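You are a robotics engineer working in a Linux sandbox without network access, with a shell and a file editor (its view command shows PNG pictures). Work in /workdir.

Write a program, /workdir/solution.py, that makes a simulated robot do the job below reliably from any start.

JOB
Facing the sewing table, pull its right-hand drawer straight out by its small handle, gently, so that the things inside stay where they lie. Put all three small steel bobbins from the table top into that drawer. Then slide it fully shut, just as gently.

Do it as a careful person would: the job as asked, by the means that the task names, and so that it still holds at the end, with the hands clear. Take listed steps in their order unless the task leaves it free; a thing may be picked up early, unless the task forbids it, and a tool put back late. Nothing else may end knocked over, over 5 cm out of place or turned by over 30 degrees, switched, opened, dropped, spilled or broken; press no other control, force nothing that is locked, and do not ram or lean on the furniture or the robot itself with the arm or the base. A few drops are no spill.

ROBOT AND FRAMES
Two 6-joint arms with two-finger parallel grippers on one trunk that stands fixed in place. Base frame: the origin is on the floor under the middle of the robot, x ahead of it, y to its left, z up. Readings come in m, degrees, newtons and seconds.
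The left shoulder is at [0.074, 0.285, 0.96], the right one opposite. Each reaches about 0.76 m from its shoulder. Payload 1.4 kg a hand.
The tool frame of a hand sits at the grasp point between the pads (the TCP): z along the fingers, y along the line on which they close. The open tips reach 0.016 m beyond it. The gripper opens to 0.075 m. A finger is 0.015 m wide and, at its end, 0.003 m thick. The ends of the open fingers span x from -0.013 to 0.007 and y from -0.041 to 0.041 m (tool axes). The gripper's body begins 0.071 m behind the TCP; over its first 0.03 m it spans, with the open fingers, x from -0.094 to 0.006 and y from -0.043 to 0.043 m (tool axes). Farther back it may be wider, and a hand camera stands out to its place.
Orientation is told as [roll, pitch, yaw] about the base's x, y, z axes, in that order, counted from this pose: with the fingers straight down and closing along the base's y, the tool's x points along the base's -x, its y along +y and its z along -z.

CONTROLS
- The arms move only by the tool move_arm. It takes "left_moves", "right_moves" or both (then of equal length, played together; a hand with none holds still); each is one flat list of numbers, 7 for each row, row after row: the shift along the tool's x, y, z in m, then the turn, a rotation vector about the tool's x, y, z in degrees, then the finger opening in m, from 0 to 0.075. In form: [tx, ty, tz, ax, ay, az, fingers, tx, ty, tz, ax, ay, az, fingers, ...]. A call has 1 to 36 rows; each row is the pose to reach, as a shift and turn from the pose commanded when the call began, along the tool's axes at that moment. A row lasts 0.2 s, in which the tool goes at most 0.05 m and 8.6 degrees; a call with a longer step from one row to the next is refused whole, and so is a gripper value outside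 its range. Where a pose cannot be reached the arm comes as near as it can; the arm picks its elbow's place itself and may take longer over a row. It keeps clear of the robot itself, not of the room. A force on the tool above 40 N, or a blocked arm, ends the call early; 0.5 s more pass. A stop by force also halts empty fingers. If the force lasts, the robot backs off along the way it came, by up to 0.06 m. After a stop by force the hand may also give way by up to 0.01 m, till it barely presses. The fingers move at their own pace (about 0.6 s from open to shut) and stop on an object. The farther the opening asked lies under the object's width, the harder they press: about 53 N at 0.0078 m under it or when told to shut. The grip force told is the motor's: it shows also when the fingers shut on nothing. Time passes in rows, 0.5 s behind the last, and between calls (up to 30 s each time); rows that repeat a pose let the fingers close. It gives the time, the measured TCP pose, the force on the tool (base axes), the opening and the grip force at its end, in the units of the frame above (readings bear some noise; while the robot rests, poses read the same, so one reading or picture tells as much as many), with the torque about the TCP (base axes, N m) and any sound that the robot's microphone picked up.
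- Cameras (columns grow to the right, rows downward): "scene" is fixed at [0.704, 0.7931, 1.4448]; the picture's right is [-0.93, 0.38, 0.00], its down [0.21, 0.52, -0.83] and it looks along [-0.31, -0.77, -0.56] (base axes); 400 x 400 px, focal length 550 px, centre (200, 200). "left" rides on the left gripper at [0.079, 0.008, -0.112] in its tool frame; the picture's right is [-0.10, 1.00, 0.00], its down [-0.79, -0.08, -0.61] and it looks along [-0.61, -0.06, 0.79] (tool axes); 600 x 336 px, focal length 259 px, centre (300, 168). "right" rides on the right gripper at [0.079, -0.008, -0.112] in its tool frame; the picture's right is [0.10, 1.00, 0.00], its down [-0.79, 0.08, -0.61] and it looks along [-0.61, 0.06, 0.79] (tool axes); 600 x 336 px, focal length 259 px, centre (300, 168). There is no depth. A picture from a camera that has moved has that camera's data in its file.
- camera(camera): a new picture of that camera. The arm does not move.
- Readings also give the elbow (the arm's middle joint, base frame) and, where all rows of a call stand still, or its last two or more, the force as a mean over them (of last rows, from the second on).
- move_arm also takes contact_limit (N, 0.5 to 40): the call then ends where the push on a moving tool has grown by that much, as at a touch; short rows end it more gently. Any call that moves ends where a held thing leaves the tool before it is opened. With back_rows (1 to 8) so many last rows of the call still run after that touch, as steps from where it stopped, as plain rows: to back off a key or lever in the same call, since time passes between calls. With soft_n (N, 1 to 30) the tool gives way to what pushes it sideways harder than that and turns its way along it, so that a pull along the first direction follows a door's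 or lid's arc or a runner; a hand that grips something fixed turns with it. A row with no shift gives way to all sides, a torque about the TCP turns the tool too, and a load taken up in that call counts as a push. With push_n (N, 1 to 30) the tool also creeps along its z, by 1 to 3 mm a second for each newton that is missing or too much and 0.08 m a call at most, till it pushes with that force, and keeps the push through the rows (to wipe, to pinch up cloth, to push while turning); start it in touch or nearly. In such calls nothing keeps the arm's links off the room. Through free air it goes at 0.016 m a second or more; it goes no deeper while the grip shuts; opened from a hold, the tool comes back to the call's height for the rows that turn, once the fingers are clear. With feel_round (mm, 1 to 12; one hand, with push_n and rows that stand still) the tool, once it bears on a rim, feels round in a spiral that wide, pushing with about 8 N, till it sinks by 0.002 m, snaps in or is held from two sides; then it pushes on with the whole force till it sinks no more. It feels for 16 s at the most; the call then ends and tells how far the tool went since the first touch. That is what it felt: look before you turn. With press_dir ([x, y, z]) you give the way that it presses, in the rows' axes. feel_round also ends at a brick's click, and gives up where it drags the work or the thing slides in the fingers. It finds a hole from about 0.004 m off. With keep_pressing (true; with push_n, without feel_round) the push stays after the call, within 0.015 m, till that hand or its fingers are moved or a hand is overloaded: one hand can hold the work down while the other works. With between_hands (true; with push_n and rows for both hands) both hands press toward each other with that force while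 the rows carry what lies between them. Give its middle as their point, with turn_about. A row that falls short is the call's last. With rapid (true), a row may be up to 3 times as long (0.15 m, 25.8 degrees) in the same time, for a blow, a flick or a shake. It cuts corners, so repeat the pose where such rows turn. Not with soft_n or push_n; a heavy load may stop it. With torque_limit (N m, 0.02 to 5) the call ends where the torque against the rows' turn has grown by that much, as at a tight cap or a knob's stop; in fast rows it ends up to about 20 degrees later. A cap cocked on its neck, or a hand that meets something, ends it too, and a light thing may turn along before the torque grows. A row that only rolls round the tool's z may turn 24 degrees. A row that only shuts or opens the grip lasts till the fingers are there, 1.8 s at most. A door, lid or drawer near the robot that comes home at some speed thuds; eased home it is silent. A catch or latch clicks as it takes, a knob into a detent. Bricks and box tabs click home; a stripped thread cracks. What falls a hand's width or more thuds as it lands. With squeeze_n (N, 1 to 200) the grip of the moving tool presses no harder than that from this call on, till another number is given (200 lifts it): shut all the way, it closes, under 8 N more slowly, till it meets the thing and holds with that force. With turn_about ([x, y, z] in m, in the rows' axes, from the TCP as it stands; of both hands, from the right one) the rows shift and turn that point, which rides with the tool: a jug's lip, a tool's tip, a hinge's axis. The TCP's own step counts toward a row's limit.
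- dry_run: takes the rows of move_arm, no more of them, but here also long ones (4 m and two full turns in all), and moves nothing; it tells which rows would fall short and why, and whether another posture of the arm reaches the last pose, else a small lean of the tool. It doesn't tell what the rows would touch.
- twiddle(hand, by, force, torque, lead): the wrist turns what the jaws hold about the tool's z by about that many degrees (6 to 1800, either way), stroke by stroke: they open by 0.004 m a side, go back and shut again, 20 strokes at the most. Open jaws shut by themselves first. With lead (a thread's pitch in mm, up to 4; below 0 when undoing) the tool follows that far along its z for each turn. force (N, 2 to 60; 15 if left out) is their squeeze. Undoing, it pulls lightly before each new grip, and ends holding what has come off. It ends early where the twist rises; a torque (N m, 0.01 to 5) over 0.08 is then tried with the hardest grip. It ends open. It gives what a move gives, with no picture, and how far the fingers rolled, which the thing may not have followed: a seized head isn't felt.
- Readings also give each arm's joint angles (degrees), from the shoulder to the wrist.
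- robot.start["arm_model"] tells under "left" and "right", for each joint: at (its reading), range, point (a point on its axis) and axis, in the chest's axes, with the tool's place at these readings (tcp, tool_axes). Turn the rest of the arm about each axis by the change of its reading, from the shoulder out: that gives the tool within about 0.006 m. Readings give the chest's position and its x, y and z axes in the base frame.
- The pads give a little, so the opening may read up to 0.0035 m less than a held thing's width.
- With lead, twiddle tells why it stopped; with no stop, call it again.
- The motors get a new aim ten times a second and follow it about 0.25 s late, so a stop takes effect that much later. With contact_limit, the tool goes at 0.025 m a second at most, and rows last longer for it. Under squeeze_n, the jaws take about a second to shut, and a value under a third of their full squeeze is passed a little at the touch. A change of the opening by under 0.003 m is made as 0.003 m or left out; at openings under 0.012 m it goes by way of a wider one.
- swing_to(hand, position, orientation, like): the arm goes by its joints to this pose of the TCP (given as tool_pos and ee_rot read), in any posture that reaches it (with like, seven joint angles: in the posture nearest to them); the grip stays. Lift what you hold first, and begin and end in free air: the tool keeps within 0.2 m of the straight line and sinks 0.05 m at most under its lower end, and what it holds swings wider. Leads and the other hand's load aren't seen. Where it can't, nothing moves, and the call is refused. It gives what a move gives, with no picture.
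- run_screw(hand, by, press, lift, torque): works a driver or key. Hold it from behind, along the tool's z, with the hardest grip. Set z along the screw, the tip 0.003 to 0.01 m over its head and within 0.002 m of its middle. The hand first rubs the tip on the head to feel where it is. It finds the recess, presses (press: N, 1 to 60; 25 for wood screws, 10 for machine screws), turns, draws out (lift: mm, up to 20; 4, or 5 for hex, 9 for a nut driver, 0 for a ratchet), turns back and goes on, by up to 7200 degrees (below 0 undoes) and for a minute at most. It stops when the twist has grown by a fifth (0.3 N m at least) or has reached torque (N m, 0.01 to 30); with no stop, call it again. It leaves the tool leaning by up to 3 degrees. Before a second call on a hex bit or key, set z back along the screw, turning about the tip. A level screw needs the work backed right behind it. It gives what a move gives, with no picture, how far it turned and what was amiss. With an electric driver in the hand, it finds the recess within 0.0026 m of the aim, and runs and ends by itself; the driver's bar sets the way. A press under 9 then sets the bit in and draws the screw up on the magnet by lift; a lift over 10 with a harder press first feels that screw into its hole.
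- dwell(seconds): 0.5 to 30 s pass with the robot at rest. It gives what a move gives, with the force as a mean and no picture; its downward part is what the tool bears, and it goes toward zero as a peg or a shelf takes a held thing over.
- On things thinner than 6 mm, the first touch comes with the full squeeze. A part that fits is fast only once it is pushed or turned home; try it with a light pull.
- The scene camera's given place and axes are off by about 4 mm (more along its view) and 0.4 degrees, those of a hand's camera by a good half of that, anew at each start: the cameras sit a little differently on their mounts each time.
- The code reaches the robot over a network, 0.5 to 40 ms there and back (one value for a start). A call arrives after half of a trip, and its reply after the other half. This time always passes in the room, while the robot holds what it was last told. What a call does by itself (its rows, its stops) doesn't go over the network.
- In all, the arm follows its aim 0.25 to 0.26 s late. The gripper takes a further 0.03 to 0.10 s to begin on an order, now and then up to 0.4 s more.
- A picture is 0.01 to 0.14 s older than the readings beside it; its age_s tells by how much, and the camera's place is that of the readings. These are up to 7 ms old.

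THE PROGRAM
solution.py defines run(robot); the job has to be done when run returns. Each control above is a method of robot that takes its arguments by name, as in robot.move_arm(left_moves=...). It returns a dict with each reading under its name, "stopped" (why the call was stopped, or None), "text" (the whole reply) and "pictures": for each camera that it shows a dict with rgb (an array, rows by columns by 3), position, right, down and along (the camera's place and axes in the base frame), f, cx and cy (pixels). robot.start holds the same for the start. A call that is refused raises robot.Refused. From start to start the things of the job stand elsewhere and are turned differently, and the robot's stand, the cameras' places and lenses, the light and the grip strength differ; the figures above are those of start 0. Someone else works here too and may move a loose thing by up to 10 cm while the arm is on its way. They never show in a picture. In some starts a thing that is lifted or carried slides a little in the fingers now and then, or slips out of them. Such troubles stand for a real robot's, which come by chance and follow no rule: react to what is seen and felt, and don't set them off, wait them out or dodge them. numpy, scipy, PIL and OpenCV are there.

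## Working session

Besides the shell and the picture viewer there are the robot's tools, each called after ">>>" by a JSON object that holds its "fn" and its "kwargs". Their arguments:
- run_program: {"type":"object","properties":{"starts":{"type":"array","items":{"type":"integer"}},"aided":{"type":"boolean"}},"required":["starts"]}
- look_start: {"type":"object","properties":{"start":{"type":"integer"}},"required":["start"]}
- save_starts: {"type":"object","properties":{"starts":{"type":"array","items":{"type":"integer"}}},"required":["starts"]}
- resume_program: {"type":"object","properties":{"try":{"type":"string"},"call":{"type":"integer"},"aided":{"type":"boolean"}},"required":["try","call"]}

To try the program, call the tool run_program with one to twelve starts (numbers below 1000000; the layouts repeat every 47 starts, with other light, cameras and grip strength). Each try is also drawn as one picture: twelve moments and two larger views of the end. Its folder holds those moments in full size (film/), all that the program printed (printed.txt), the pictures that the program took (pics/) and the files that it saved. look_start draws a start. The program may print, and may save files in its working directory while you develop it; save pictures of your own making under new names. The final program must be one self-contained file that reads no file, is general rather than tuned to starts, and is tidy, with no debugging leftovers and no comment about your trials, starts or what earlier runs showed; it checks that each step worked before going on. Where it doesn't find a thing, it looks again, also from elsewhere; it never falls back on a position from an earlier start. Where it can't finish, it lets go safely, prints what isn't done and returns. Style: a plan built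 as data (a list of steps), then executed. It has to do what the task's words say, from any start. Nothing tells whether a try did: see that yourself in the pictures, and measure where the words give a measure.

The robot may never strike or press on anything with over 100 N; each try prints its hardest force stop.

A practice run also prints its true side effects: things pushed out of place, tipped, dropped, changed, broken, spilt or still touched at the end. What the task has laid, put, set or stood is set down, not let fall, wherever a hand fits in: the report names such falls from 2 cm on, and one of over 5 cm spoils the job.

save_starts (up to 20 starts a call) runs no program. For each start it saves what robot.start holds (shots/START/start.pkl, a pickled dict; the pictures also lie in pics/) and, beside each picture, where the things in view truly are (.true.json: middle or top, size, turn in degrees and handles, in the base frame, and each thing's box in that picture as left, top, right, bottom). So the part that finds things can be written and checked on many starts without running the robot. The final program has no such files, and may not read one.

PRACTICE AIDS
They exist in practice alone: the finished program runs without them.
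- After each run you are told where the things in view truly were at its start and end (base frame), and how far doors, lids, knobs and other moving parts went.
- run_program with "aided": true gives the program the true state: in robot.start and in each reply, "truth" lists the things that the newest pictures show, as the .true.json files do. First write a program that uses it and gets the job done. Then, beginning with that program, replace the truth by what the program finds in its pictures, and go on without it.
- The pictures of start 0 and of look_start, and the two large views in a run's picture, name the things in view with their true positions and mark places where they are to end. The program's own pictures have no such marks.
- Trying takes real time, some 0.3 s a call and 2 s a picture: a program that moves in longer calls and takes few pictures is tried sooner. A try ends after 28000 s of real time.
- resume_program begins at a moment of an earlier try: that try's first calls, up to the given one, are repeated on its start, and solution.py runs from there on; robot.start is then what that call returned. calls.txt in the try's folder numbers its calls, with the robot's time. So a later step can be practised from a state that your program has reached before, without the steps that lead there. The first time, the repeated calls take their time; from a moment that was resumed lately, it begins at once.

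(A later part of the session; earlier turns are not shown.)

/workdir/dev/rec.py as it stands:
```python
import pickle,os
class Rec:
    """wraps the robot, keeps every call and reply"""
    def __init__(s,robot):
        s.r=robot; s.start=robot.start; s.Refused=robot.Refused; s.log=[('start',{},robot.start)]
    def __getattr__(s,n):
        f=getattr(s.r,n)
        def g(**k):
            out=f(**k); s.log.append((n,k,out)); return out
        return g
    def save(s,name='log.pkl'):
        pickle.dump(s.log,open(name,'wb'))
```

```bash
cd /workdir && cat solution.py && wc -l dev/p*.py dev/dbg.py && cat dev/p1.py
```

```text
import sys; sys.path.insert(0,'/workdir/dev')
AIDED=True
exec(''.join(open(f'/workdir/dev/{k}.py').read() for k in ('p1','p2','p3','p4','p5','dbg')))
  341 dev/p1.py
  194 dev/p2.py
  194 dev/p3.py
  125 dev/p4.py
  311 dev/p5.py
   34 dev/dbg.py
 1199 total
"""Open the sewing table's right-hand drawer, put the three bobbins in, and shut it.

The table is found by its edges.  Every hand picture then refines one estimate that holds the
table's place, the drawer's opening, the bobbins' places and the errors of the arms and cameras.

Things are placed in the table's frame: its origin is on the floor under the middle of the shut
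drawer's handle, u runs into the table, v to the left of someone facing it, z up.
"""
import copy
import re
from collections import namedtuple

import cv2
import numpy as np
from scipy import ndimage
from scipy.spatial.transform import Rotation

# ---------------------------------------------------------------- sizes of the things (m)

TOP_Z = 0.75
HANDLE = np.array([0.0, 0.0, 0.67])
TOP = np.array([[0.014, -0.335, 0.72], [0.594, 0.865, TOP_Z]])
FRONT = np.array([[0.034, -0.262, 0.622], [0.052, 0.262, 0.717]])
LEFT_FRONT = FRONT + [0, 0.53, 0]
LEG = np.array([[0.034, -0.315, 0.45], [0.084, -0.265, 0.72]])
FRAME = np.array([[0.055, -0.305, 0.63], [0.574, 0.835, 0.72]])
MACHINE = np.array([[0.25, -0.095, TOP_Z], [0.6, 0.865, 1.12]])
BENCH = np.array([[0.0, -1.7, 0.72], [0.6, -0.415, 0.85]])
INSIDE = np.array([[0.064, -0.2385, 0.636], [0.46, 0.2385, 0.706]])
WALL = 0.012
PULL = 0.25
STRONGEST = 30
TRUNK = np.array([[[-0.15, -0.4, 0.8], [0.16, 0.4, 0.86]], [[-0.085, -0.085, 0], [0.085, 0.085, 0.8]]])
BOBBIN_RADIUS, BOBBIN_HEIGHT = 0.011, 0.014

U, V, Z = np.eye(3)
WIDE, HANDLE_OPENING, BOBBIN_OPENING = 0.075, 0.036, 0.04


class Setback(Exception):
    """An attempt at a step did not work."""


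# ---------------------------------------------------------------- geometry

def unit(v):
    return v / np.maximum(np.linalg.norm(v, axis=-1, keepdims=True), 1e-12)


def spin(axis, angle):
    """Rotation matrices about the coordinate axis 0, 1 or 2."""
    c, s = np.cos(angle), np.sin(angle)
    m = np.zeros(np.shape(angle) + (3, 3))
    a, b = (axis + 1) % 3, (axis + 2) % 3
    m[..., axis, axis] = 1
    m[..., a, a], m[..., a, b], m[..., b, a], m[..., b, b] = c, -s, s, c
    return m


FINGERS_DOWN = np.diag([-1.0, 1.0, -1.0])


def aim(heading, dip, roll=0.0):
    """Tool axes for fingers that point to a heading and dip below the level (degrees)."""
    heading, dip, roll = (np.radians(np.asarray(a, float)) for a in (heading, dip, roll))
    return spin(2, heading) @ spin(1, dip - np.pi / 2) @ FINGERS_DOWN @ spin(2, roll)


def grid(*axes):
    return [a.ravel() for a in np.meshgrid(*axes, indexing="ij")]


def box_distance(points, box):
    """Signed distance of points from an upright box."""
    d = np.abs(points - box.mean(0)) - (box[1] - box[0]) / 2
    return np.linalg.norm(np.maximum(d, 0), axis=-1) + np.minimum(d.max(-1), 0)


def in_sight(points, eye, boxes):
    """Which points no box hides from the eye."""
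    ray = points - eye
    ray = np.where(np.abs(ray) < 1e-9, 1e-9, ray)
    free = np.ones(len(points), bool)
    for low, high in boxes:
        a, b = (low + 3e-4 - eye) / ray, (high - 3e-4 - eye) / ray
        enter, leave = np.minimum(a, b).max(1), np.maximum(a, b).min(1)
        free &= ~((enter < leave) & (leave > 0) & (enter < 1))
    return free


def along_line(a, b, step):
    """Points on a segment, with its direction at each."""
    a, b = np.asarray(a, float), np.asarray(b, float)
    count = max(2, int(np.linalg.norm(b - a) / step))
    share = (np.arange(count)[:, None] + 0.5) / count
    return np.hstack([a + share * (b - a), np.tile(unit(b - a), (count, 1))])


def box_edges(box, step):
    lines = []
    for axis in range(3):
        for i, j in ((0, 0), (0, 1), (1, 0), (1, 1)):
            a = box[0].copy()
            a[(axis + 1) % 3], a[(axis + 2) % 3] = box[i, (axis + 1) % 3], box[j, (axis + 2) % 3]
            b = a.copy()
            b[axis] = box[1, axis]
            lines.append(along_line(a, b, step))
    return np.vstack(lines)


# ---------------------------------------------------------------- the arms

class Chain:
    """Kinematics of one arm.  Angles are in radians, from the posture with the upper arm upright
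    and the fingers down; all functions take whole arrays of postures or poses."""

    UPPER, FOREARM, WRIST = 0.264, np.array([0.245, 0.0, 0.06]), 0.074
    HAND = np.array([0.044, 0.0, 0.1663])
    JOINTS = [0, 1, 3, 4, 5, 6]
    ZERO = np.array([0, 0, 90, 90, 90, 0])
    KINK = np.arctan2(FOREARM[2], FOREARM[0])

    def __init__(self, start, side):
        model, chest = start["arm_model"][side], np.array(start["chest position"])
        self.base = chest + [*model["point"][0][:2], model["point"][1][2]]
        self.sign = np.array([-1, 1, 1, 1, 1, 1] if side == "left" else [1, 1, 1, 1, -1, -1])
        self.limits = np.sort([self.angles(r) for r in np.transpose(model["range"])], axis=0)

    def angles(self, reading):
        return np.radians(self.sign * (np.asarray(reading)[self.JOINTS] - self.ZERO))

    def links(self, q):
        """Elbow, forearm end, wrist centre, wrist axes, TCP and tool axes."""
        q = np.moveaxis(q, -1, 0)
        axes = spin(2, q[0])
        shoulder = self.base + 0.02 * axes[..., 0]
        axes = axes @ spin(1, q[1])
        elbow = shoulder + self.UPPER * axes[..., 2]
        axes = axes @ spin(1, q[2])
        end = elbow + axes @ self.FOREARM
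        axes = axes @ spin(1, q[3])
        wrist = end - self.WRIST * axes[..., 2]
        tool = axes @ spin(0, q[4]) @ spin(2, q[5]) @ FINGERS_DOWN
        return elbow, end, wrist, axes, wrist + tool @ self.HAND, tool

    def pose(self, q):
        return self.links(q)[-2:]

    def solve(self, position, tool):
        """Angles for a pose, and how much reach is left over (m)."""
        wrist = position - tool @ self.HAND - self.base
        turn = np.arctan2(wrist[..., 1], wrist[..., 0])
        m = spin(2, -turn) @ tool @ FINGERS_DOWN
        pitch = np.arctan2(m[..., 0, 2], m[..., 2, 2])
        out = np.hypot(wrist[..., 0], wrist[..., 1]) - 0.02 + self.WRIST * np.sin(pitch)
        up = wrist[..., 2] + self.WRIST * np.cos(pitch)
        a, b, span = self.UPPER, np.linalg.norm(self.FOREARM), np.hypot(out, up)
        bend = np.arccos(np.clip((span ** 2 - a * a - b * b) / (2 * a * b), -1, 1))
        lean = np.arctan2(out, up) - np.arctan2(b * np.sin(bend), a + b * np.cos(bend))
        elbow = bend - np.pi / 2 + self.KINK
        q = [turn, lean, elbow, pitch - lean - elbow,
             -np.arcsin(np.clip(m[..., 1, 2], -1, 1)), np.arctan2(m[..., 1, 0], m[..., 1, 1])]
        return np.stack(np.broadcast_arrays(*q), -1), a + b - span

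    def room(self, q):
        """Degrees left to the nearest joint stop."""
        return np.degrees(np.minimum(q - self.limits[0], self.limits[1] - q).min(-1))


# The outline of a finger: z, the x of its slanted edge and its thickness (tool frame).
FINGER = np.array([[0.0135, -0.006, 0.003], [0.008, -0.011, 0.004], [-0.012, -0.027, 0.008],
                   [-0.034, -0.040, 0.017], [-0.050, -0.052, 0.023], [-0.071, -0.094, 0.024]])
FINGER_BACK = 0.007


def finger_outline(opening):
    """Points on the fingers' outline as the hand camera sees it, with the outline's direction."""
    lines = []
    for side in (-1, 1):
        outer = [(FINGER_BACK, side * (opening / 2 + thick), z) for z, _, thick in FINGER[1:5]]
        inner = [(x, side * opening / 2, z) for z, x, _ in FINGER[1:4]]
        for line in (outer, inner):
            lines += [along_line(a, b, 0.003) for a, b in zip(line, line[1:])]
    return np.vstack(lines)


# ---------------------------------------------------------------- pictures

class Picture:
    """A picture with its edge maps.  A hand's picture also keeps the arm's readings."""

    TURNS = 12

    def __init__(self, data, side=None, angles=None, opening=None):
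        self.side, self.angles, self.opening = side, angles, opening
        self.rgb = np.asarray(data["rgb"], np.float32)
        self.size = np.array(self.rgb.shape[1::-1])
        self.focal, self.centre = data["f"], np.array([data["cx"], data["cy"]]) - 0.5
        self.eye = np.array(data["position"], float)
        self.axes = Rotation.from_matrix(np.transpose([data["right"], data["down"], data["along"]])).as_matrix()
        self.tint = -np.diff(np.log(cv2.GaussianBlur(self.rgb, (0, 0), 0.6) + 4), axis=2)
        smooth = cv2.GaussianBlur(np.log(self.rgb + 20), (0, 0), 0.8)
        self.gx, self.gy = (cv2.Sobel(smooth, cv2.CV_32F, *order) / 8 for order in ((1, 0), (0, 1)))
        self.hidden = np.zeros(self.rgb.shape[:2], bool)
        self.maps = {}

    def project(self, points, eye, axes):
        d = (points - eye) @ axes
        return self.centre + self.focal * d[..., :2] / np.maximum(d[..., 2:], 1e-3)

    def cells(self, pixels):
        """Row and column of pixels, and whether the room is in view there."""
        inside = ((pixels > 2) & (pixels < self.size - 3)).all(-1)
        at = np.clip(pixels + 0.5, 0, self.size - 1).astype(int)
        return at[..., 1], at[..., 0], inside & ~self.hidden[at[..., 1], at[..., 0]]

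    @staticmethod
    def sample(image, pixels):
        x, y = np.moveaxis(pixels.astype(np.float32), -1, 0)
        return cv2.remap(image, x, y, cv2.INTER_LINEAR, borderMode=cv2.BORDER_REPLICATE)

    def edge_score(self, pixels, normals, blur):
        """How much more like an edge across the normal each pixel is than its surroundings."""
        if blur not in self.maps:
            layers = []
            for turn in np.arange(self.TURNS) * np.pi / self.TURNS:
                c, s = np.float32(np.cos(turn)), np.float32(np.sin(turn))
                across = np.linalg.norm(c * self.gx + s * self.gy, axis=2)
                along = np.linalg.norm(c * self.gy - s * self.gx, axis=2)
                edge = np.clip((across - 1.5 * along - 0.01) / 0.05, 0, 1)
                edge = cv2.GaussianBlur(edge, (0, 0), blur) - cv2.GaussianBlur(edge, (0, 0), 8 + blur)
                layers.append(edge * (1 + blur) / 2)
            self.maps[blur] = np.array(layers)
        turn = np.round(np.arctan2(normals[..., 1], normals[..., 0]) / np.pi * self.TURNS).astype(int)
        row, column, seen = self.cells(pixels)
        return self.maps[blur][turn % self.TURNS, row, column] * seen

    def nearest_edge(self, pixels, normals, reach):
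        """Offset along the normal to the best edge within reach, and that edge's strength."""
        steps = np.arange(-reach, reach + 0.1, 0.5)
        line = pixels[:, None] + steps[:, None] * normals[:, None]
        strength = np.linalg.norm(self.sample(self.gx, line) * normals[:, None, :1]
                                  + self.sample(self.gy, line) * normals[:, None, 1:], axis=2)
        best = (strength * np.exp(-0.5 * (steps / reach) ** 2)).argmax(1).clip(1, len(steps) - 2)
        a, b, c = (strength[np.arange(len(best)), best + k] for k in (-1, 0, 1))
        shift = np.clip(0.5 * (a - c) / np.minimum(a - 2 * b + c, -1e-9), -1, 1)
        return steps[best] + 0.5 * shift, b * (b >= np.maximum(a, c) - 0.003)


def normals_of(pixels, ahead):
    tangent = unit(ahead - pixels)
    return np.stack([-tangent[..., 1], tangent[..., 0]], -1)


def table_edges(eye, opened, step):
    """The table's edges that an eye can see: point, direction, whether it moves with the drawer,
    and on which side the table lies where the edge is part of its outline (else 0)."""
    front = FRONT - opened * U
    fixed = np.vstack([box_edges(box, step) for box in (TOP, LEFT_FRONT, LEG)])
    fixed = fixed[(fixed[:, 1] < 0.6) & (fixed[:, 2] > LEG[0, 2])]
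    edges = np.vstack([fixed, box_edges(front, step)])
    moves = np.arange(len(edges)) >= len(fixed)
    body = np.array([front[0] + [0.018, 0.015, 0.008], [FRAME[0, 0], 0.247, 0.70]])
    wood = [TOP, LEFT_FRONT, LEG, FRAME, front, body]
    seen = in_sight(edges[:, :3], eye, wood + [MACHINE, BENCH])
    edges, moves = edges[seen], moves[seen]
    ray = unit(edges[:, :3] - eye)
    aside = 0.012 * unit(np.cross(ray, edges[:, 3:]))
    side = sum(way * ~in_sight(eye + 3 * (ray + way * aside), eye, wood) for way in (-1, 1))
    return np.column_stack([edges, side]), moves


def bobbin_rims(toward_eye):
    """Points, with directions, on a bobbin's upper rim, its hole and the near part of its lower rim."""
    near = np.arctan2(toward_eye[1], toward_eye[0])
    rims = []
    for radius, z, angles in ((BOBBIN_RADIUS, 1, np.arange(0, 360, 12)), (0.0033, 1, np.arange(0, 360, 36)),
                              (BOBBIN_RADIUS, -1, np.arange(-72, 73, 12))):
        axes = spin(2, near + np.radians(angles))
        rims.append(np.hstack([radius * axes[..., 0] + z * BOBBIN_HEIGHT / 2 * Z, axes[..., 1]]))
    return np.vstack(rims)


class Overview:
    """A picture laid out on the level of the tops of bobbins that lie on a box, a millimetre to the cell."""

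    def __init__(self, picture, eye, axes, area, screens):
        self.picture, self.eye, self.axes, self.screens = picture, eye, axes, screens
        u, v = np.meshgrid(*(np.arange(low - 0.03, high + 0.03, 0.001) for low, high in area.T[:2]), indexing="ij")
        self.points = np.dstack([u, v, np.full(u.shape, area[1, 2] + BOBBIN_HEIGHT)])
        self.within = box_distance(self.points[..., :2], area[:, :2]) < 0
        behind = eye + (self.points - eye) * (eye[2] - area[1, 2]) / (eye[2] - self.points[..., 2:])
        self.backed = box_distance(behind[..., :2], area[:, :2]) < -0.003
        self.seen = self.shows(self.points.reshape(-1, 3)).reshape(u.shape)
        pixels = picture.project(self.points, eye, axes)
        self.tint, self.light = picture.sample(picture.tint, pixels), np.log(picture.sample(picture.rgb, pixels).mean(2) + 5)

    def shows(self, points):
        pixels = self.picture.project(points, self.eye, self.axes)
        return self.picture.cells(pixels)[2] & in_sight(points, self.eye, self.screens)

    @staticmethod
    def around(values, counted, inner, outer):
        """The mean of the counted values in a ring round each cell, and the share counted."""
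        radius = np.hypot(*np.mgrid[-outer:outer + 1, -outer:outer + 1])
        ring = ((radius >= inner) & (radius <= outer)).astype(np.float32)
        total, share = (cv2.filter2D(np.float32(a), -1, ring / ring.sum(), borderType=cv2.BORDER_CONSTANT)
                        for a in (values * counted, counted))
        return total / np.maximum(share, 0.01), share

    def bobbins(self, least):
        """Centres of the bobbin-sized discs of steel grey; a dark hole in the middle adds to the score."""
        steel = np.clip((0.42 - np.abs(self.tint - 0.22).max(2)) / 0.15, 0, 1)
        disc, whole = self.around(steel, self.seen, 0, 9)
        ring, share = self.around(steel, self.seen & self.backed, 20, 26)
        hole = self.around(self.light, self.seen, 5, 8)[0] - self.around(self.light, self.seen, 0, 2)[0]
        score = disc * (0.75 + 0.25 * self.around(self.backed, self.seen, 0, 12)[0] + 0.6 * np.tanh(hole / 0.5)) - 1.5 * ring
        score = cv2.GaussianBlur(score * ((whole > 0.8) & (share > 0.15) & self.within), (0, 0), 1)
        peaks = (score > least) & (score == ndimage.maximum_filter(score, 31))
        self.sc = score[peaks]
        return list(self.points[peaks] - BOBBIN_HEIGHT / 2 * Z)

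    def revise(self, known, least):
        """The bobbins in this picture, and those known ones whose place it does not show."""
        found = self.bobbins(least)
        for centre in known:
            if all(np.linalg.norm(centre - other) > 0.018 for other in found):
                faint = [other for other in self.bobbins(0.7) if np.linalg.norm(centre - other) < 0.012]
                hidden = not self.shows(centre + 0.016 * np.array([U, V, -U, -V, Z / 2])).all()
                found += faint[:1] or ([centre] if hidden else [])
        return found

    def cushion(self):
        """Centre of the red pin cushion, if all of it is in view."""
        red = (self.tint[..., 0] > 1.0) & (self.tint[..., 1] < 0.5)
        disc, whole = self.around(red, self.seen, 0, 38)
        best = np.unravel_index(cv2.GaussianBlur(disc * whole, (0, 0), 4).argmax(), disc.shape)
        if disc[best] < 0.55 or whole[best] < 0.95:
            return None
        ray = self.points[best] - self.eye
        return self.eye + ray * (TOP_Z + 0.024 - self.eye[2]) / ray[2]
```

```bash
cd /workdir && cat dev/p2.py dev/p3.py
```

```text
# ---------------------------------------------------------------- the estimate

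class Estimate:
    """An extended Kalman filter over the table's place, the drawer's opening, one bobbin's place
    and, for each arm, its steady joint errors, its joints' play and its camera's mounting."""

    BIAS = np.radians([1.5, 1.5, 2.2, 2.5, 2.2, 2.8])
    PLAY = np.radians([0.25, 0.25, 0.25, 0.35, 0.35, 0.45])
    MOUNT = [0.002, 0.002, 0.003, 0.004, 0.004, 0.004]

    def __init__(self, start, chains):
        self.chains, self.mounts, self.last = chains, {}, {}
        spread = {"table": [1, 1, 1], "drawer": [0.002], "bobbin": [1, 1]}
        for side in chains:
            spread.update({(side, "bias"): self.BIAS, (side, "play"): self.PLAY, (side, "mount"): self.MOUNT})
        ends = np.cumsum([len(s) for s in spread.values()])
        self.at = {name: np.arange(end - len(s), end) for (name, s), end in zip(spread.items(), ends)}
        self.mean = np.zeros(ends[-1])
        self.cov = np.diag(np.concatenate(list(spread.values())) ** 2)
        self.random = np.random.default_rng(0)
        for side, chain in chains.items():
            q = self.last[side] = chain.angles(start[side + "_joint angles"])
            tcp, tool = np.array(start[side + "_tool_pos"]), chain.pose(q)[1]
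            picture = Picture(start["pictures"][side])
            self.mounts[side] = (picture.eye - tcp) @ tool, tool.T @ picture.axes
            # The joint errors turn the hand far more than they shift its tips.
            shift = np.zeros((3, len(self.mean)))
            shift[:, self.at[side, "bias"]] = (chain.pose(q + 1e-4 * np.eye(6))[0] - chain.pose(q)[0]).T / 1e-4
            self.cov = np.linalg.inv(np.linalg.inv(self.cov) + shift.T @ shift / 0.007 ** 2)

    def __getitem__(self, name):
        return self.mean[self.at[name]]

    def reset(self, name, value, spread):
        at = self.at[name]
        self.mean[at], self.cov[at], self.cov[:, at] = value, 0, 0
        self.cov[at, at] = np.square(spread)

    def shift(self, name, change, spread):
        at = self.at[name]
        self.mean[at] += change
        self.cov[at, at] += np.square(spread)

    def arm_moved(self, side, q):
        """The play in the joints is forgotten as they turn."""
        keep = 0.9 * np.exp(-np.linalg.norm(q - self.last[side]) / 0.4)
        at, self.last[side] = self.at[side, "play"], q
        self.mean[at] *= keep
        self.cov[at] *= keep
        self.cov[:, at] *= keep
        self.cov[at, at] += (1 - keep ** 2) * self.PLAY ** 2

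    def joint_error(self, side, x=None):
        x = self.mean if x is None else x
        return x[self.at[side, "bias"]] + x[self.at[side, "play"]]

    def table(self, x=None):
        """The table frame's origin and axes in the base frame."""
        place = (self.mean if x is None else x)[self.at["table"]]
        return place * [1, 1, 0], spin(2, place[2])

    def tool(self, side, q, x=None):
        """The true TCP and tool axes in the table frame at these motor angles."""
        origin, axes = self.table(x)
        tcp, tool = self.chains[side].pose(q + self.joint_error(side, x))
        return (tcp - origin) @ axes, axes.T @ tool

    def mount(self, side, x=None):
        """The camera's place and axes in the tool frame."""
        error = (self.mean if x is None else x)[self.at[side, "mount"]]
        place, axes = self.mounts[side]
        return place + error[:3], Rotation.from_rotvec(error[3:]).as_matrix() @ axes

    def camera(self, picture, x=None):
        tcp, tool = self.tool(picture.side, picture.angles, x)
        place, axes = self.mount(picture.side, x)
        return tcp + tool @ place, tool @ axes

    def slopes(self, predict, x):
        """Pixels for the state x, and how they change with it."""
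        pixels = predict(x)
        return pixels, np.stack([(predict(x + step) - pixels) / 1e-6 for step in 1e-6 * np.eye(len(x))], -1)

    def fit_edges(self, picture, predict, edges, noise):
        """Lays a model's edges on the picture.  predict(x, points) gives the pixels of the edge
        points.  Returns the new mean and covariance and, for each point, whether it lies on an edge."""
        points, ahead = edges[:, :3], edges[:, :3] + 0.002 * edges[:, 3:6]
        pixels, slopes = self.slopes(lambda x: predict(x, points), self.mean)
        normals = normals_of(pixels, predict(self.mean, ahead))

        root = np.linalg.cholesky(self.cov + 1e-14 * np.eye(len(self.mean)))
        moves = slopes @ root
        _, size, ways = np.linalg.svd(np.einsum("nk,nkj->nj", normals, moves), full_matrices=False)
        size, ways = size[:7] / np.sqrt(len(points)), ways[:7]
        moves = moves @ ways.T
        crowd = np.zeros((1, len(size)))
        for blur, step in ((4, np.inf), (4, 6), (3, 4), (2, 2.5), (2, 1.5), (1, 1), (1, 0.5)):
            count = 2500 if step > 3 else 800
            parents = crowd[self.random.integers(len(crowd), size=count)]
            steps = self.random.normal(size=parents.shape) * np.minimum(1.2 if step > 6 else 0.6, step / size)
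            crowd = np.vstack([crowd, parents + steps])
            tried = pixels + np.einsum("nkj,cj->cnk", moves, crowd)
            score = picture.edge_score(tried, normals, blur).mean(1) - 0.003 * (crowd ** 2).sum(1)
            crowd = crowd[np.argsort(-score)[:max(8, int(12 * min(step, 5)))]]
        x = self.mean + root @ ways.T @ crowd[0]

        for reach in (4, 3, 2.5, 2):
            pixels, slopes = self.slopes(lambda x: predict(x, points), x)
            offset, strength = picture.nearest_edge(pixels, normals, reach)
            weight = picture.cells(pixels)[2] * np.clip(strength / 0.04 - 0.3, 0, 1) / noise ** 2
            rows = np.einsum("nk,nkj->nj", normals, slopes) @ root
            prior, change = np.linalg.solve(root, x - self.mean), np.zeros(len(x))
            for _ in range(5):
                trust = weight / (1 + ((offset - rows @ change) / (0.35 * reach)) ** 2)
                information = rows.T @ (rows * trust[:, None]) + np.eye(len(x))
                change = np.linalg.solve(information, rows.T @ (trust * offset) - prior)
            x = x + root @ change
        found = (np.abs(offset - rows @ change) < 1.0) & (strength > 0.02) & (weight > 0)
        return x, root @ np.linalg.solve(information, root.T), found

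    def hide_hand(self, picture):
        """Marks the part of a picture that the hand itself covers."""
        mask = np.zeros(picture.hidden.shape, np.uint8)
        half = picture.opening / 2
        parts = [[(x, y, z) for x in (-0.06, 0.016) for y in (-0.06, 0.06) for z in (-0.068, -0.1)]]
        for side in (-1, 1):
            for pair in zip(FINGER, FINGER[1:]):
                parts.append([(x, side * y, z) for z, edge, thick in pair
                              for x, y in ((edge, half), (FINGER_BACK, half), (FINGER_BACK, half + thick))])
        for part in parts:
            pixels = picture.project(np.array(part), *self.mount(picture.side))
            cv2.fillConvexPoly(mask, cv2.convexHull(np.round(pixels).astype(np.int32)), 1)
        picture.hidden = cv2.dilate(mask, np.ones((9, 9), np.uint8)) > 0

    def see_fingers(self, picture):
        """Learns from the fingers' outline how the camera sits on the hand."""
        def predict(x, points):
            return picture.project(points, *self.mount(picture.side, x))

        bare = copy.copy(picture)
        bare.hidden = np.zeros_like(picture.hidden)
        mean, cov, found = self.fit_edges(bare, predict, finger_outline(picture.opening), 2.5)
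        if found.mean() > 0.6:
            self.mean, self.cov = mean, cov
        return found.mean()

    def see_table(self, picture):
        """Learns from the table's edges.  Returns the number of edge points found and missed."""
        self.arm_moved(picture.side, picture.angles)
        self.hide_hand(picture)
        eye, axes = self.camera(picture)
        opened = self["drawer"][0]
        edges, moves = table_edges(eye, opened, 0.004)
        pixels = picture.project(edges[:, :3], eye, axes)
        length = np.linalg.norm(picture.project(edges[:, :3] + 0.004 * edges[:, 3:6], eye, axes) - pixels, axis=1)
        keep = picture.cells(pixels)[2] & ((edges[:, :3] - eye) @ axes[:, 2] > 0.03)
        keep &= np.diff(np.cumsum(length * keep) // 5, prepend=0) > 0
        if keep.sum() < 25:
            return 0, 0

        def predict(x, points):
            slid = (x[self.at["drawer"]] - opened) * moves[keep, None] * U
            return picture.project(points - slid, *self.camera(picture, x))

        mean, cov, found = self.fit_edges(picture, predict, edges[keep], 2.0)
        found = found[edges[keep, 6] != 0]
        if found.sum() > max(10, 0.45 * len(found)):
            self.mean, self.cov = mean, cov
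        return int(found.sum()), int((~found).sum())


    def bobbin(self, x=None):
        return np.append((self.mean if x is None else x)[self.at["bobbin"]], TOP_Z + BOBBIN_HEIGHT / 2)

    def see_bobbin(self, picture, spotted):
        """Learns from a bobbin on the table, spotted in this picture at about this place.
        Returns the share of its rims that was found."""
        def predict(x, points):
            return picture.project(self.bobbin(x) + points, *self.camera(picture, x))

        eye, axes = self.camera(picture)
        if np.linalg.norm(spotted - self.bobbin()) > 0.01:
            self.reset("bobbin", spotted[:2], [0.03, 0.03])
        pixel, slopes = self.slopes(lambda x: predict(x, np.zeros(3)), self.mean)
        blur = 0.003 * picture.focal / np.linalg.norm(spotted - eye)
        gain = self.cov @ slopes.T @ np.linalg.inv(slopes @ self.cov @ slopes.T + blur ** 2 * np.eye(2))
        self.mean = self.mean + gain @ (picture.project(spotted, eye, axes) - pixel)
        self.cov = self.cov - gain @ slopes @ self.cov
        self.cov = (self.cov + self.cov.T) / 2
        mean, cov, found = self.fit_edges(picture, predict, bobbin_rims(eye - spotted), 1.5)
        if found.mean() > 0.55:
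            self.mean, self.cov = mean, cov
        return found.mean()

# ---------------------------------------------------------------- clearance

def hand_balls(opening):
    """Balls (x, y, z, radius in the tool frame) that cover the fingers and the rest of a hand."""
    fingers = []
    for z in (0.0135, 0.008, 0.0, -0.01, -0.022, -0.035, -0.048, -0.06):
        edge, thick = (np.interp(-z, -FINGER[:, 0], FINGER[:, k]) for k in (1, 2))
        for side in (-1, 1):
            middle, radius = side * (opening + thick) / 2, thick / 2
            fingers += [(x, middle, z, radius) for x in np.linspace(edge + radius, FINGER_BACK - radius, 3)]
    body = [(x, y, -0.084, 0.013) for x, y in zip(*grid([-0.081, -0.056, -0.031, -0.006], [-0.047, -0.024, 0, 0.024, 0.047]))]
    body += [(-0.044, 0, z, 0.034) for z in (-0.11, -0.14)]
    body += [(x, 0, -0.121, 0.012) for x in (0.0, 0.025, 0.05)]
    body += [(0.086, y, -0.121, 0.016) for y in (-0.008, 0.008)]
    return np.array(fingers), np.array(body)


def furniture(opened):
    """Boxes that the arms keep clear of, with the drawer pulled out so far."""
    (near, right, floor), (far, left, rim) = INSIDE
    drawer = [[FRONT[0], [near, *FRONT[1, 1:]]], [[near, right, FRONT[0, 2]], [far, left, floor]],
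              [[near, right - WALL, floor], [far, right, rim]], [[near, left, floor], [far, left + WALL, rim]]]
    return [TOP, FRAME, LEG, LEFT_FRONT, MACHINE, BENCH + [0 * Z, 0.03 * Z], *(np.array(drawer) - opened * U)]


def bobbin_box(centre):
    half = np.array([BOBBIN_RADIUS, BOBBIN_RADIUS, BOBBIN_HEIGHT / 2])
    return np.array([centre - half, centre + half])


def handle_boxes(opened):
    bar = np.array([[-0.005, -0.055, -0.005], [0.005, 0.055, 0.005]])
    post = np.array([[0, -0.005, -0.005], [0.034, 0.005, 0.005]])
    return [box + HANDLE - opened * U for box in (bar, post + 0.05 * V, post - 0.05 * V)]


# ---------------------------------------------------------------- moving

class Arm:
    """Moves one arm by true poses in the table's frame."""

    LAG = np.radians([0.2, 0.7, 0.55, 0.4, 0.35, 0.3])
    STIFFNESS = np.array([80, 80, 80, 40, 10, 15])

    def __init__(self, robot, side, estimate):
        self.robot, self.side, self.estimate, self.chain = robot, side, estimate, estimate.chains[side]
        self.reply, self.opening = robot.start, WIDE
        self.command = self.home = self.angles

    def read(self, name):
        return self.reply[f"{self.side}_{name}"]

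    @property
    def angles(self):
        return self.chain.angles(self.read("joint angles"))

    def pose(self, q=None):
        return self.estimate.tool(self.side, self.angles if q is None else q)

    def solve(self, position, tool):
        """Motor angles for true poses, and whether the arm reaches them."""
        origin, axes = self.estimate.table()
        q, spare = self.chain.solve(origin + position @ axes.T, axes @ tool)
        q = q - self.estimate.joint_error(self.side)
        bend = np.degrees(q[..., 2] + np.pi / 2 - self.chain.KINK)
        return q, (spare > 0.0005) & (bend > 8) & (self.chain.room(q) > 3)

    def gaps(self, q, opening, boxes, fingers_avoid=None):
        """How far the fingers, and how far the rest of the arm, stay from the boxes and the trunk."""
        origin, axes = self.estimate.table()
        elbow, end, wrist, _, tcp, tool = self.chain.links(q + self.estimate.joint_error(self.side))
        fingers, hand = hand_balls(opening)
        tips, rest = (tcp[..., None, :] + balls[:, :3] @ np.swapaxes(tool, -1, -2) for balls in (fingers, hand))
        rest = np.concatenate([rest, np.stack([wrist, end, (end + elbow) / 2, elbow], -2)], -2)
        radii = np.append(hand[:, 3], [0.055, 0.05, 0.045, 0.05])

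        def gap(centres, radii, boxes):
            return np.min([box_distance(centres, box) - radii for box in boxes], (0, -1))

        return (gap((tips - origin) @ axes, fingers[:, 3], fingers_avoid or boxes),
                np.minimum(gap((rest - origin) @ axes, radii, boxes), gap(rest, radii, TRUNK)))

    def play(self, commands, opening=None):
        """Sends motor angles, one set a row."""
        self.opening = self.opening if opening is None else opening
        for first in range(0, len(commands), 36):
            part = np.array(commands[first:first + 36])
            (tcp, tool), (places, tools) = self.chain.pose(self.command), self.chain.pose(part)
            turns = Rotation.from_matrix(tool.T @ tools).as_rotvec(degrees=True)
            rows = np.column_stack([(places - tcp) @ tool, turns, np.full(len(part), self.opening)])
            self.reply = self.robot.move_arm(**{self.side + "_moves": rows.ravel().tolist()})
            short = re.search(r"as far as the arm can: row (\d+)", self.reply["text"])
            if self.reply["stopped"]:
                self.command = self.angles
                raise Setback(f"the {self.side} arm was stopped ({self.reply['stopped']})")
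            if short:
                self.command = [self.command, *part][int(short[1]) - 1]
                raise Setback(f"the {self.side} arm does not reach a pose")
            self.command = part[-1]

    def leads(self, path):
        """What the commands along a path must lead by to make up for the joints' friction."""
        lead, leads = self.command - self.angles, []
        for step in np.diff([self.angles, *path], axis=0):
            lead = np.clip(lead + 8 * step, -self.LAG, self.LAG)
            leads.append(lead)
        return np.array(leads)

    def pace(self, path, speed):
        """Rows along a dense path of motor angles, starting and ending softly (speed in m/s)."""
        places, tools = self.chain.pose(path)
        turns = Rotation.from_matrix(np.swapaxes(tools[:-1], 1, 2) @ tools[1:]).magnitude()
        steps = np.maximum(np.linalg.norm(np.diff(places, axis=0), axis=1), 0.33 * turns)
        way = np.concatenate([[0], np.cumsum(steps + 1e-9)])
        count = int(np.ceil(way[-1] / (0.2 * speed))) + 3
        rate = np.minimum(np.minimum(np.arange(count) + 1, count - np.arange(count)), 4)
        done = way[-1] * np.cumsum(rate) / rate.sum()
        return np.transpose([np.interp(done, way, joint) for joint in path.T])

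    def follow(self, path, speed, opening=None):
        """Follows a path through free air, where the command cannot be far from the joints."""
        self.command = self.angles + np.clip(self.command - self.angles, -2.5 * self.LAG, 2.5 * self.LAG)
        rows = self.pace(path, speed)
        self.play(rows + self.leads(rows), opening)

    def line(self, position, tool=None):
        """Motor angles along the straight line to a true pose."""
        start, axes = self.pose()
        share = np.linspace(0, 1, 30)[:, None]
        turn = Rotation.from_matrix(axes.T @ (axes if tool is None else tool)).as_rotvec()
        return self.solve(start + share * (position - start), axes @ Rotation.from_rotvec(share * turn).as_matrix())[0]

    def slide(self, position, tool=None, speed=0.08, opening=None):
        self.follow(self.line(position, tool), speed, opening)

    def settle(self, position, tool, tolerance=0.002):
        """Slides to a true pose, and once more if friction leaves the hand beside it."""
        for speed in (0.05, 0.02):
            if np.linalg.norm(self.pose()[0] - position) > tolerance:
                self.slide(position, tool, speed)

    def travel(self, goal, boxes, opening=None, speed=0.18, margin=0.03):
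        """Goes to these motor angles by the shortest way that keeps clear of the boxes."""
        widest = max(self.read("grip_width"), opening or 0)

        def detours(q):
            place, tool = self.pose(q)
            shifts = [0.05 * Z, 0.12 * Z, -0.06 * tool[:, 2], 0.1 * Z - 0.08 * tool[:, 2], 0.2 * Z - 0.1 * tool[:, 2]]
            vias, reached = self.solve(place + shifts, tool)
            return [[]] + [[via] for via in vias[reached]]

        ways = [[self.angles, *first, *middle, *last, goal] for middle in ([], [self.home])
                for first in detours(self.angles) for last in detours(goal)]
        ways.sort(key=lambda way: np.linalg.norm(np.diff(way, axis=0), axis=1).sum() + 0.02 * len(way))
        best, top = None, -0.015
        for way in ways:
            path = np.vstack([np.linspace(a, b, 20) for a, b in zip(way, way[1:])])
            gaps = np.minimum(*self.gaps(path, widest, boxes))
            places = self.chain.pose(path)[0]
            from_ends = np.linalg.norm(places - places[[0, -1], None], axis=-1)
            wanted = np.minimum(margin, (gaps[[0, -1], None] + 0.2 * from_ends).min(0) - 0.002)
            if (gaps - wanted).min() > top:
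                best, top = path, (gaps - wanted).min()
            if top >= 0:
                break
        if best is None:
            raise Setback(f"the {self.side} arm has no clear way")
        self.follow(best, speed, opening)

    def give(self, q, direction):
        """How far the joints give to one newton along a direction of the table's frame, and how far the TCP does."""
        q = np.asarray(q)[..., None, :]
        levers = (self.pose(q + 1e-5 * np.eye(6))[0] - self.pose(q)[0]) @ direction / 1e-5
        return levers / self.STIFFNESS, (levers ** 2 / self.STIFFNESS).sum(-1)

    def bear(self, shift, direction, force, speed):
        """Moves the hand by a shift while it bears along a direction with this force."""
        rows = self.pace(self.line(self.pose()[0] + shift), speed)
        commands = rows + force * self.give(rows, direction)[0]
        commands += np.clip(np.cumsum(np.diff(rows, axis=0, prepend=[self.angles]), 0) * 8, -self.LAG, self.LAG)
        fade = np.clip(1 - np.arange(1, len(rows) + 1) / 4, 0, 1)[:, None]
        self.play(commands + fade * (self.command - commands[0]))

    def relax(self):
        """Takes the load off the hand."""
        self.play(self.pace(np.linspace(self.command, self.angles, 10), 0.06))

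    def grip(self, opening):
        self.play([self.command] * 2, opening)

    def photograph(self):
        picture = self.robot.camera(camera=self.side)["pictures"][self.side]
        return Picture(picture, self.side, self.angles, self.read("grip_width"))
```

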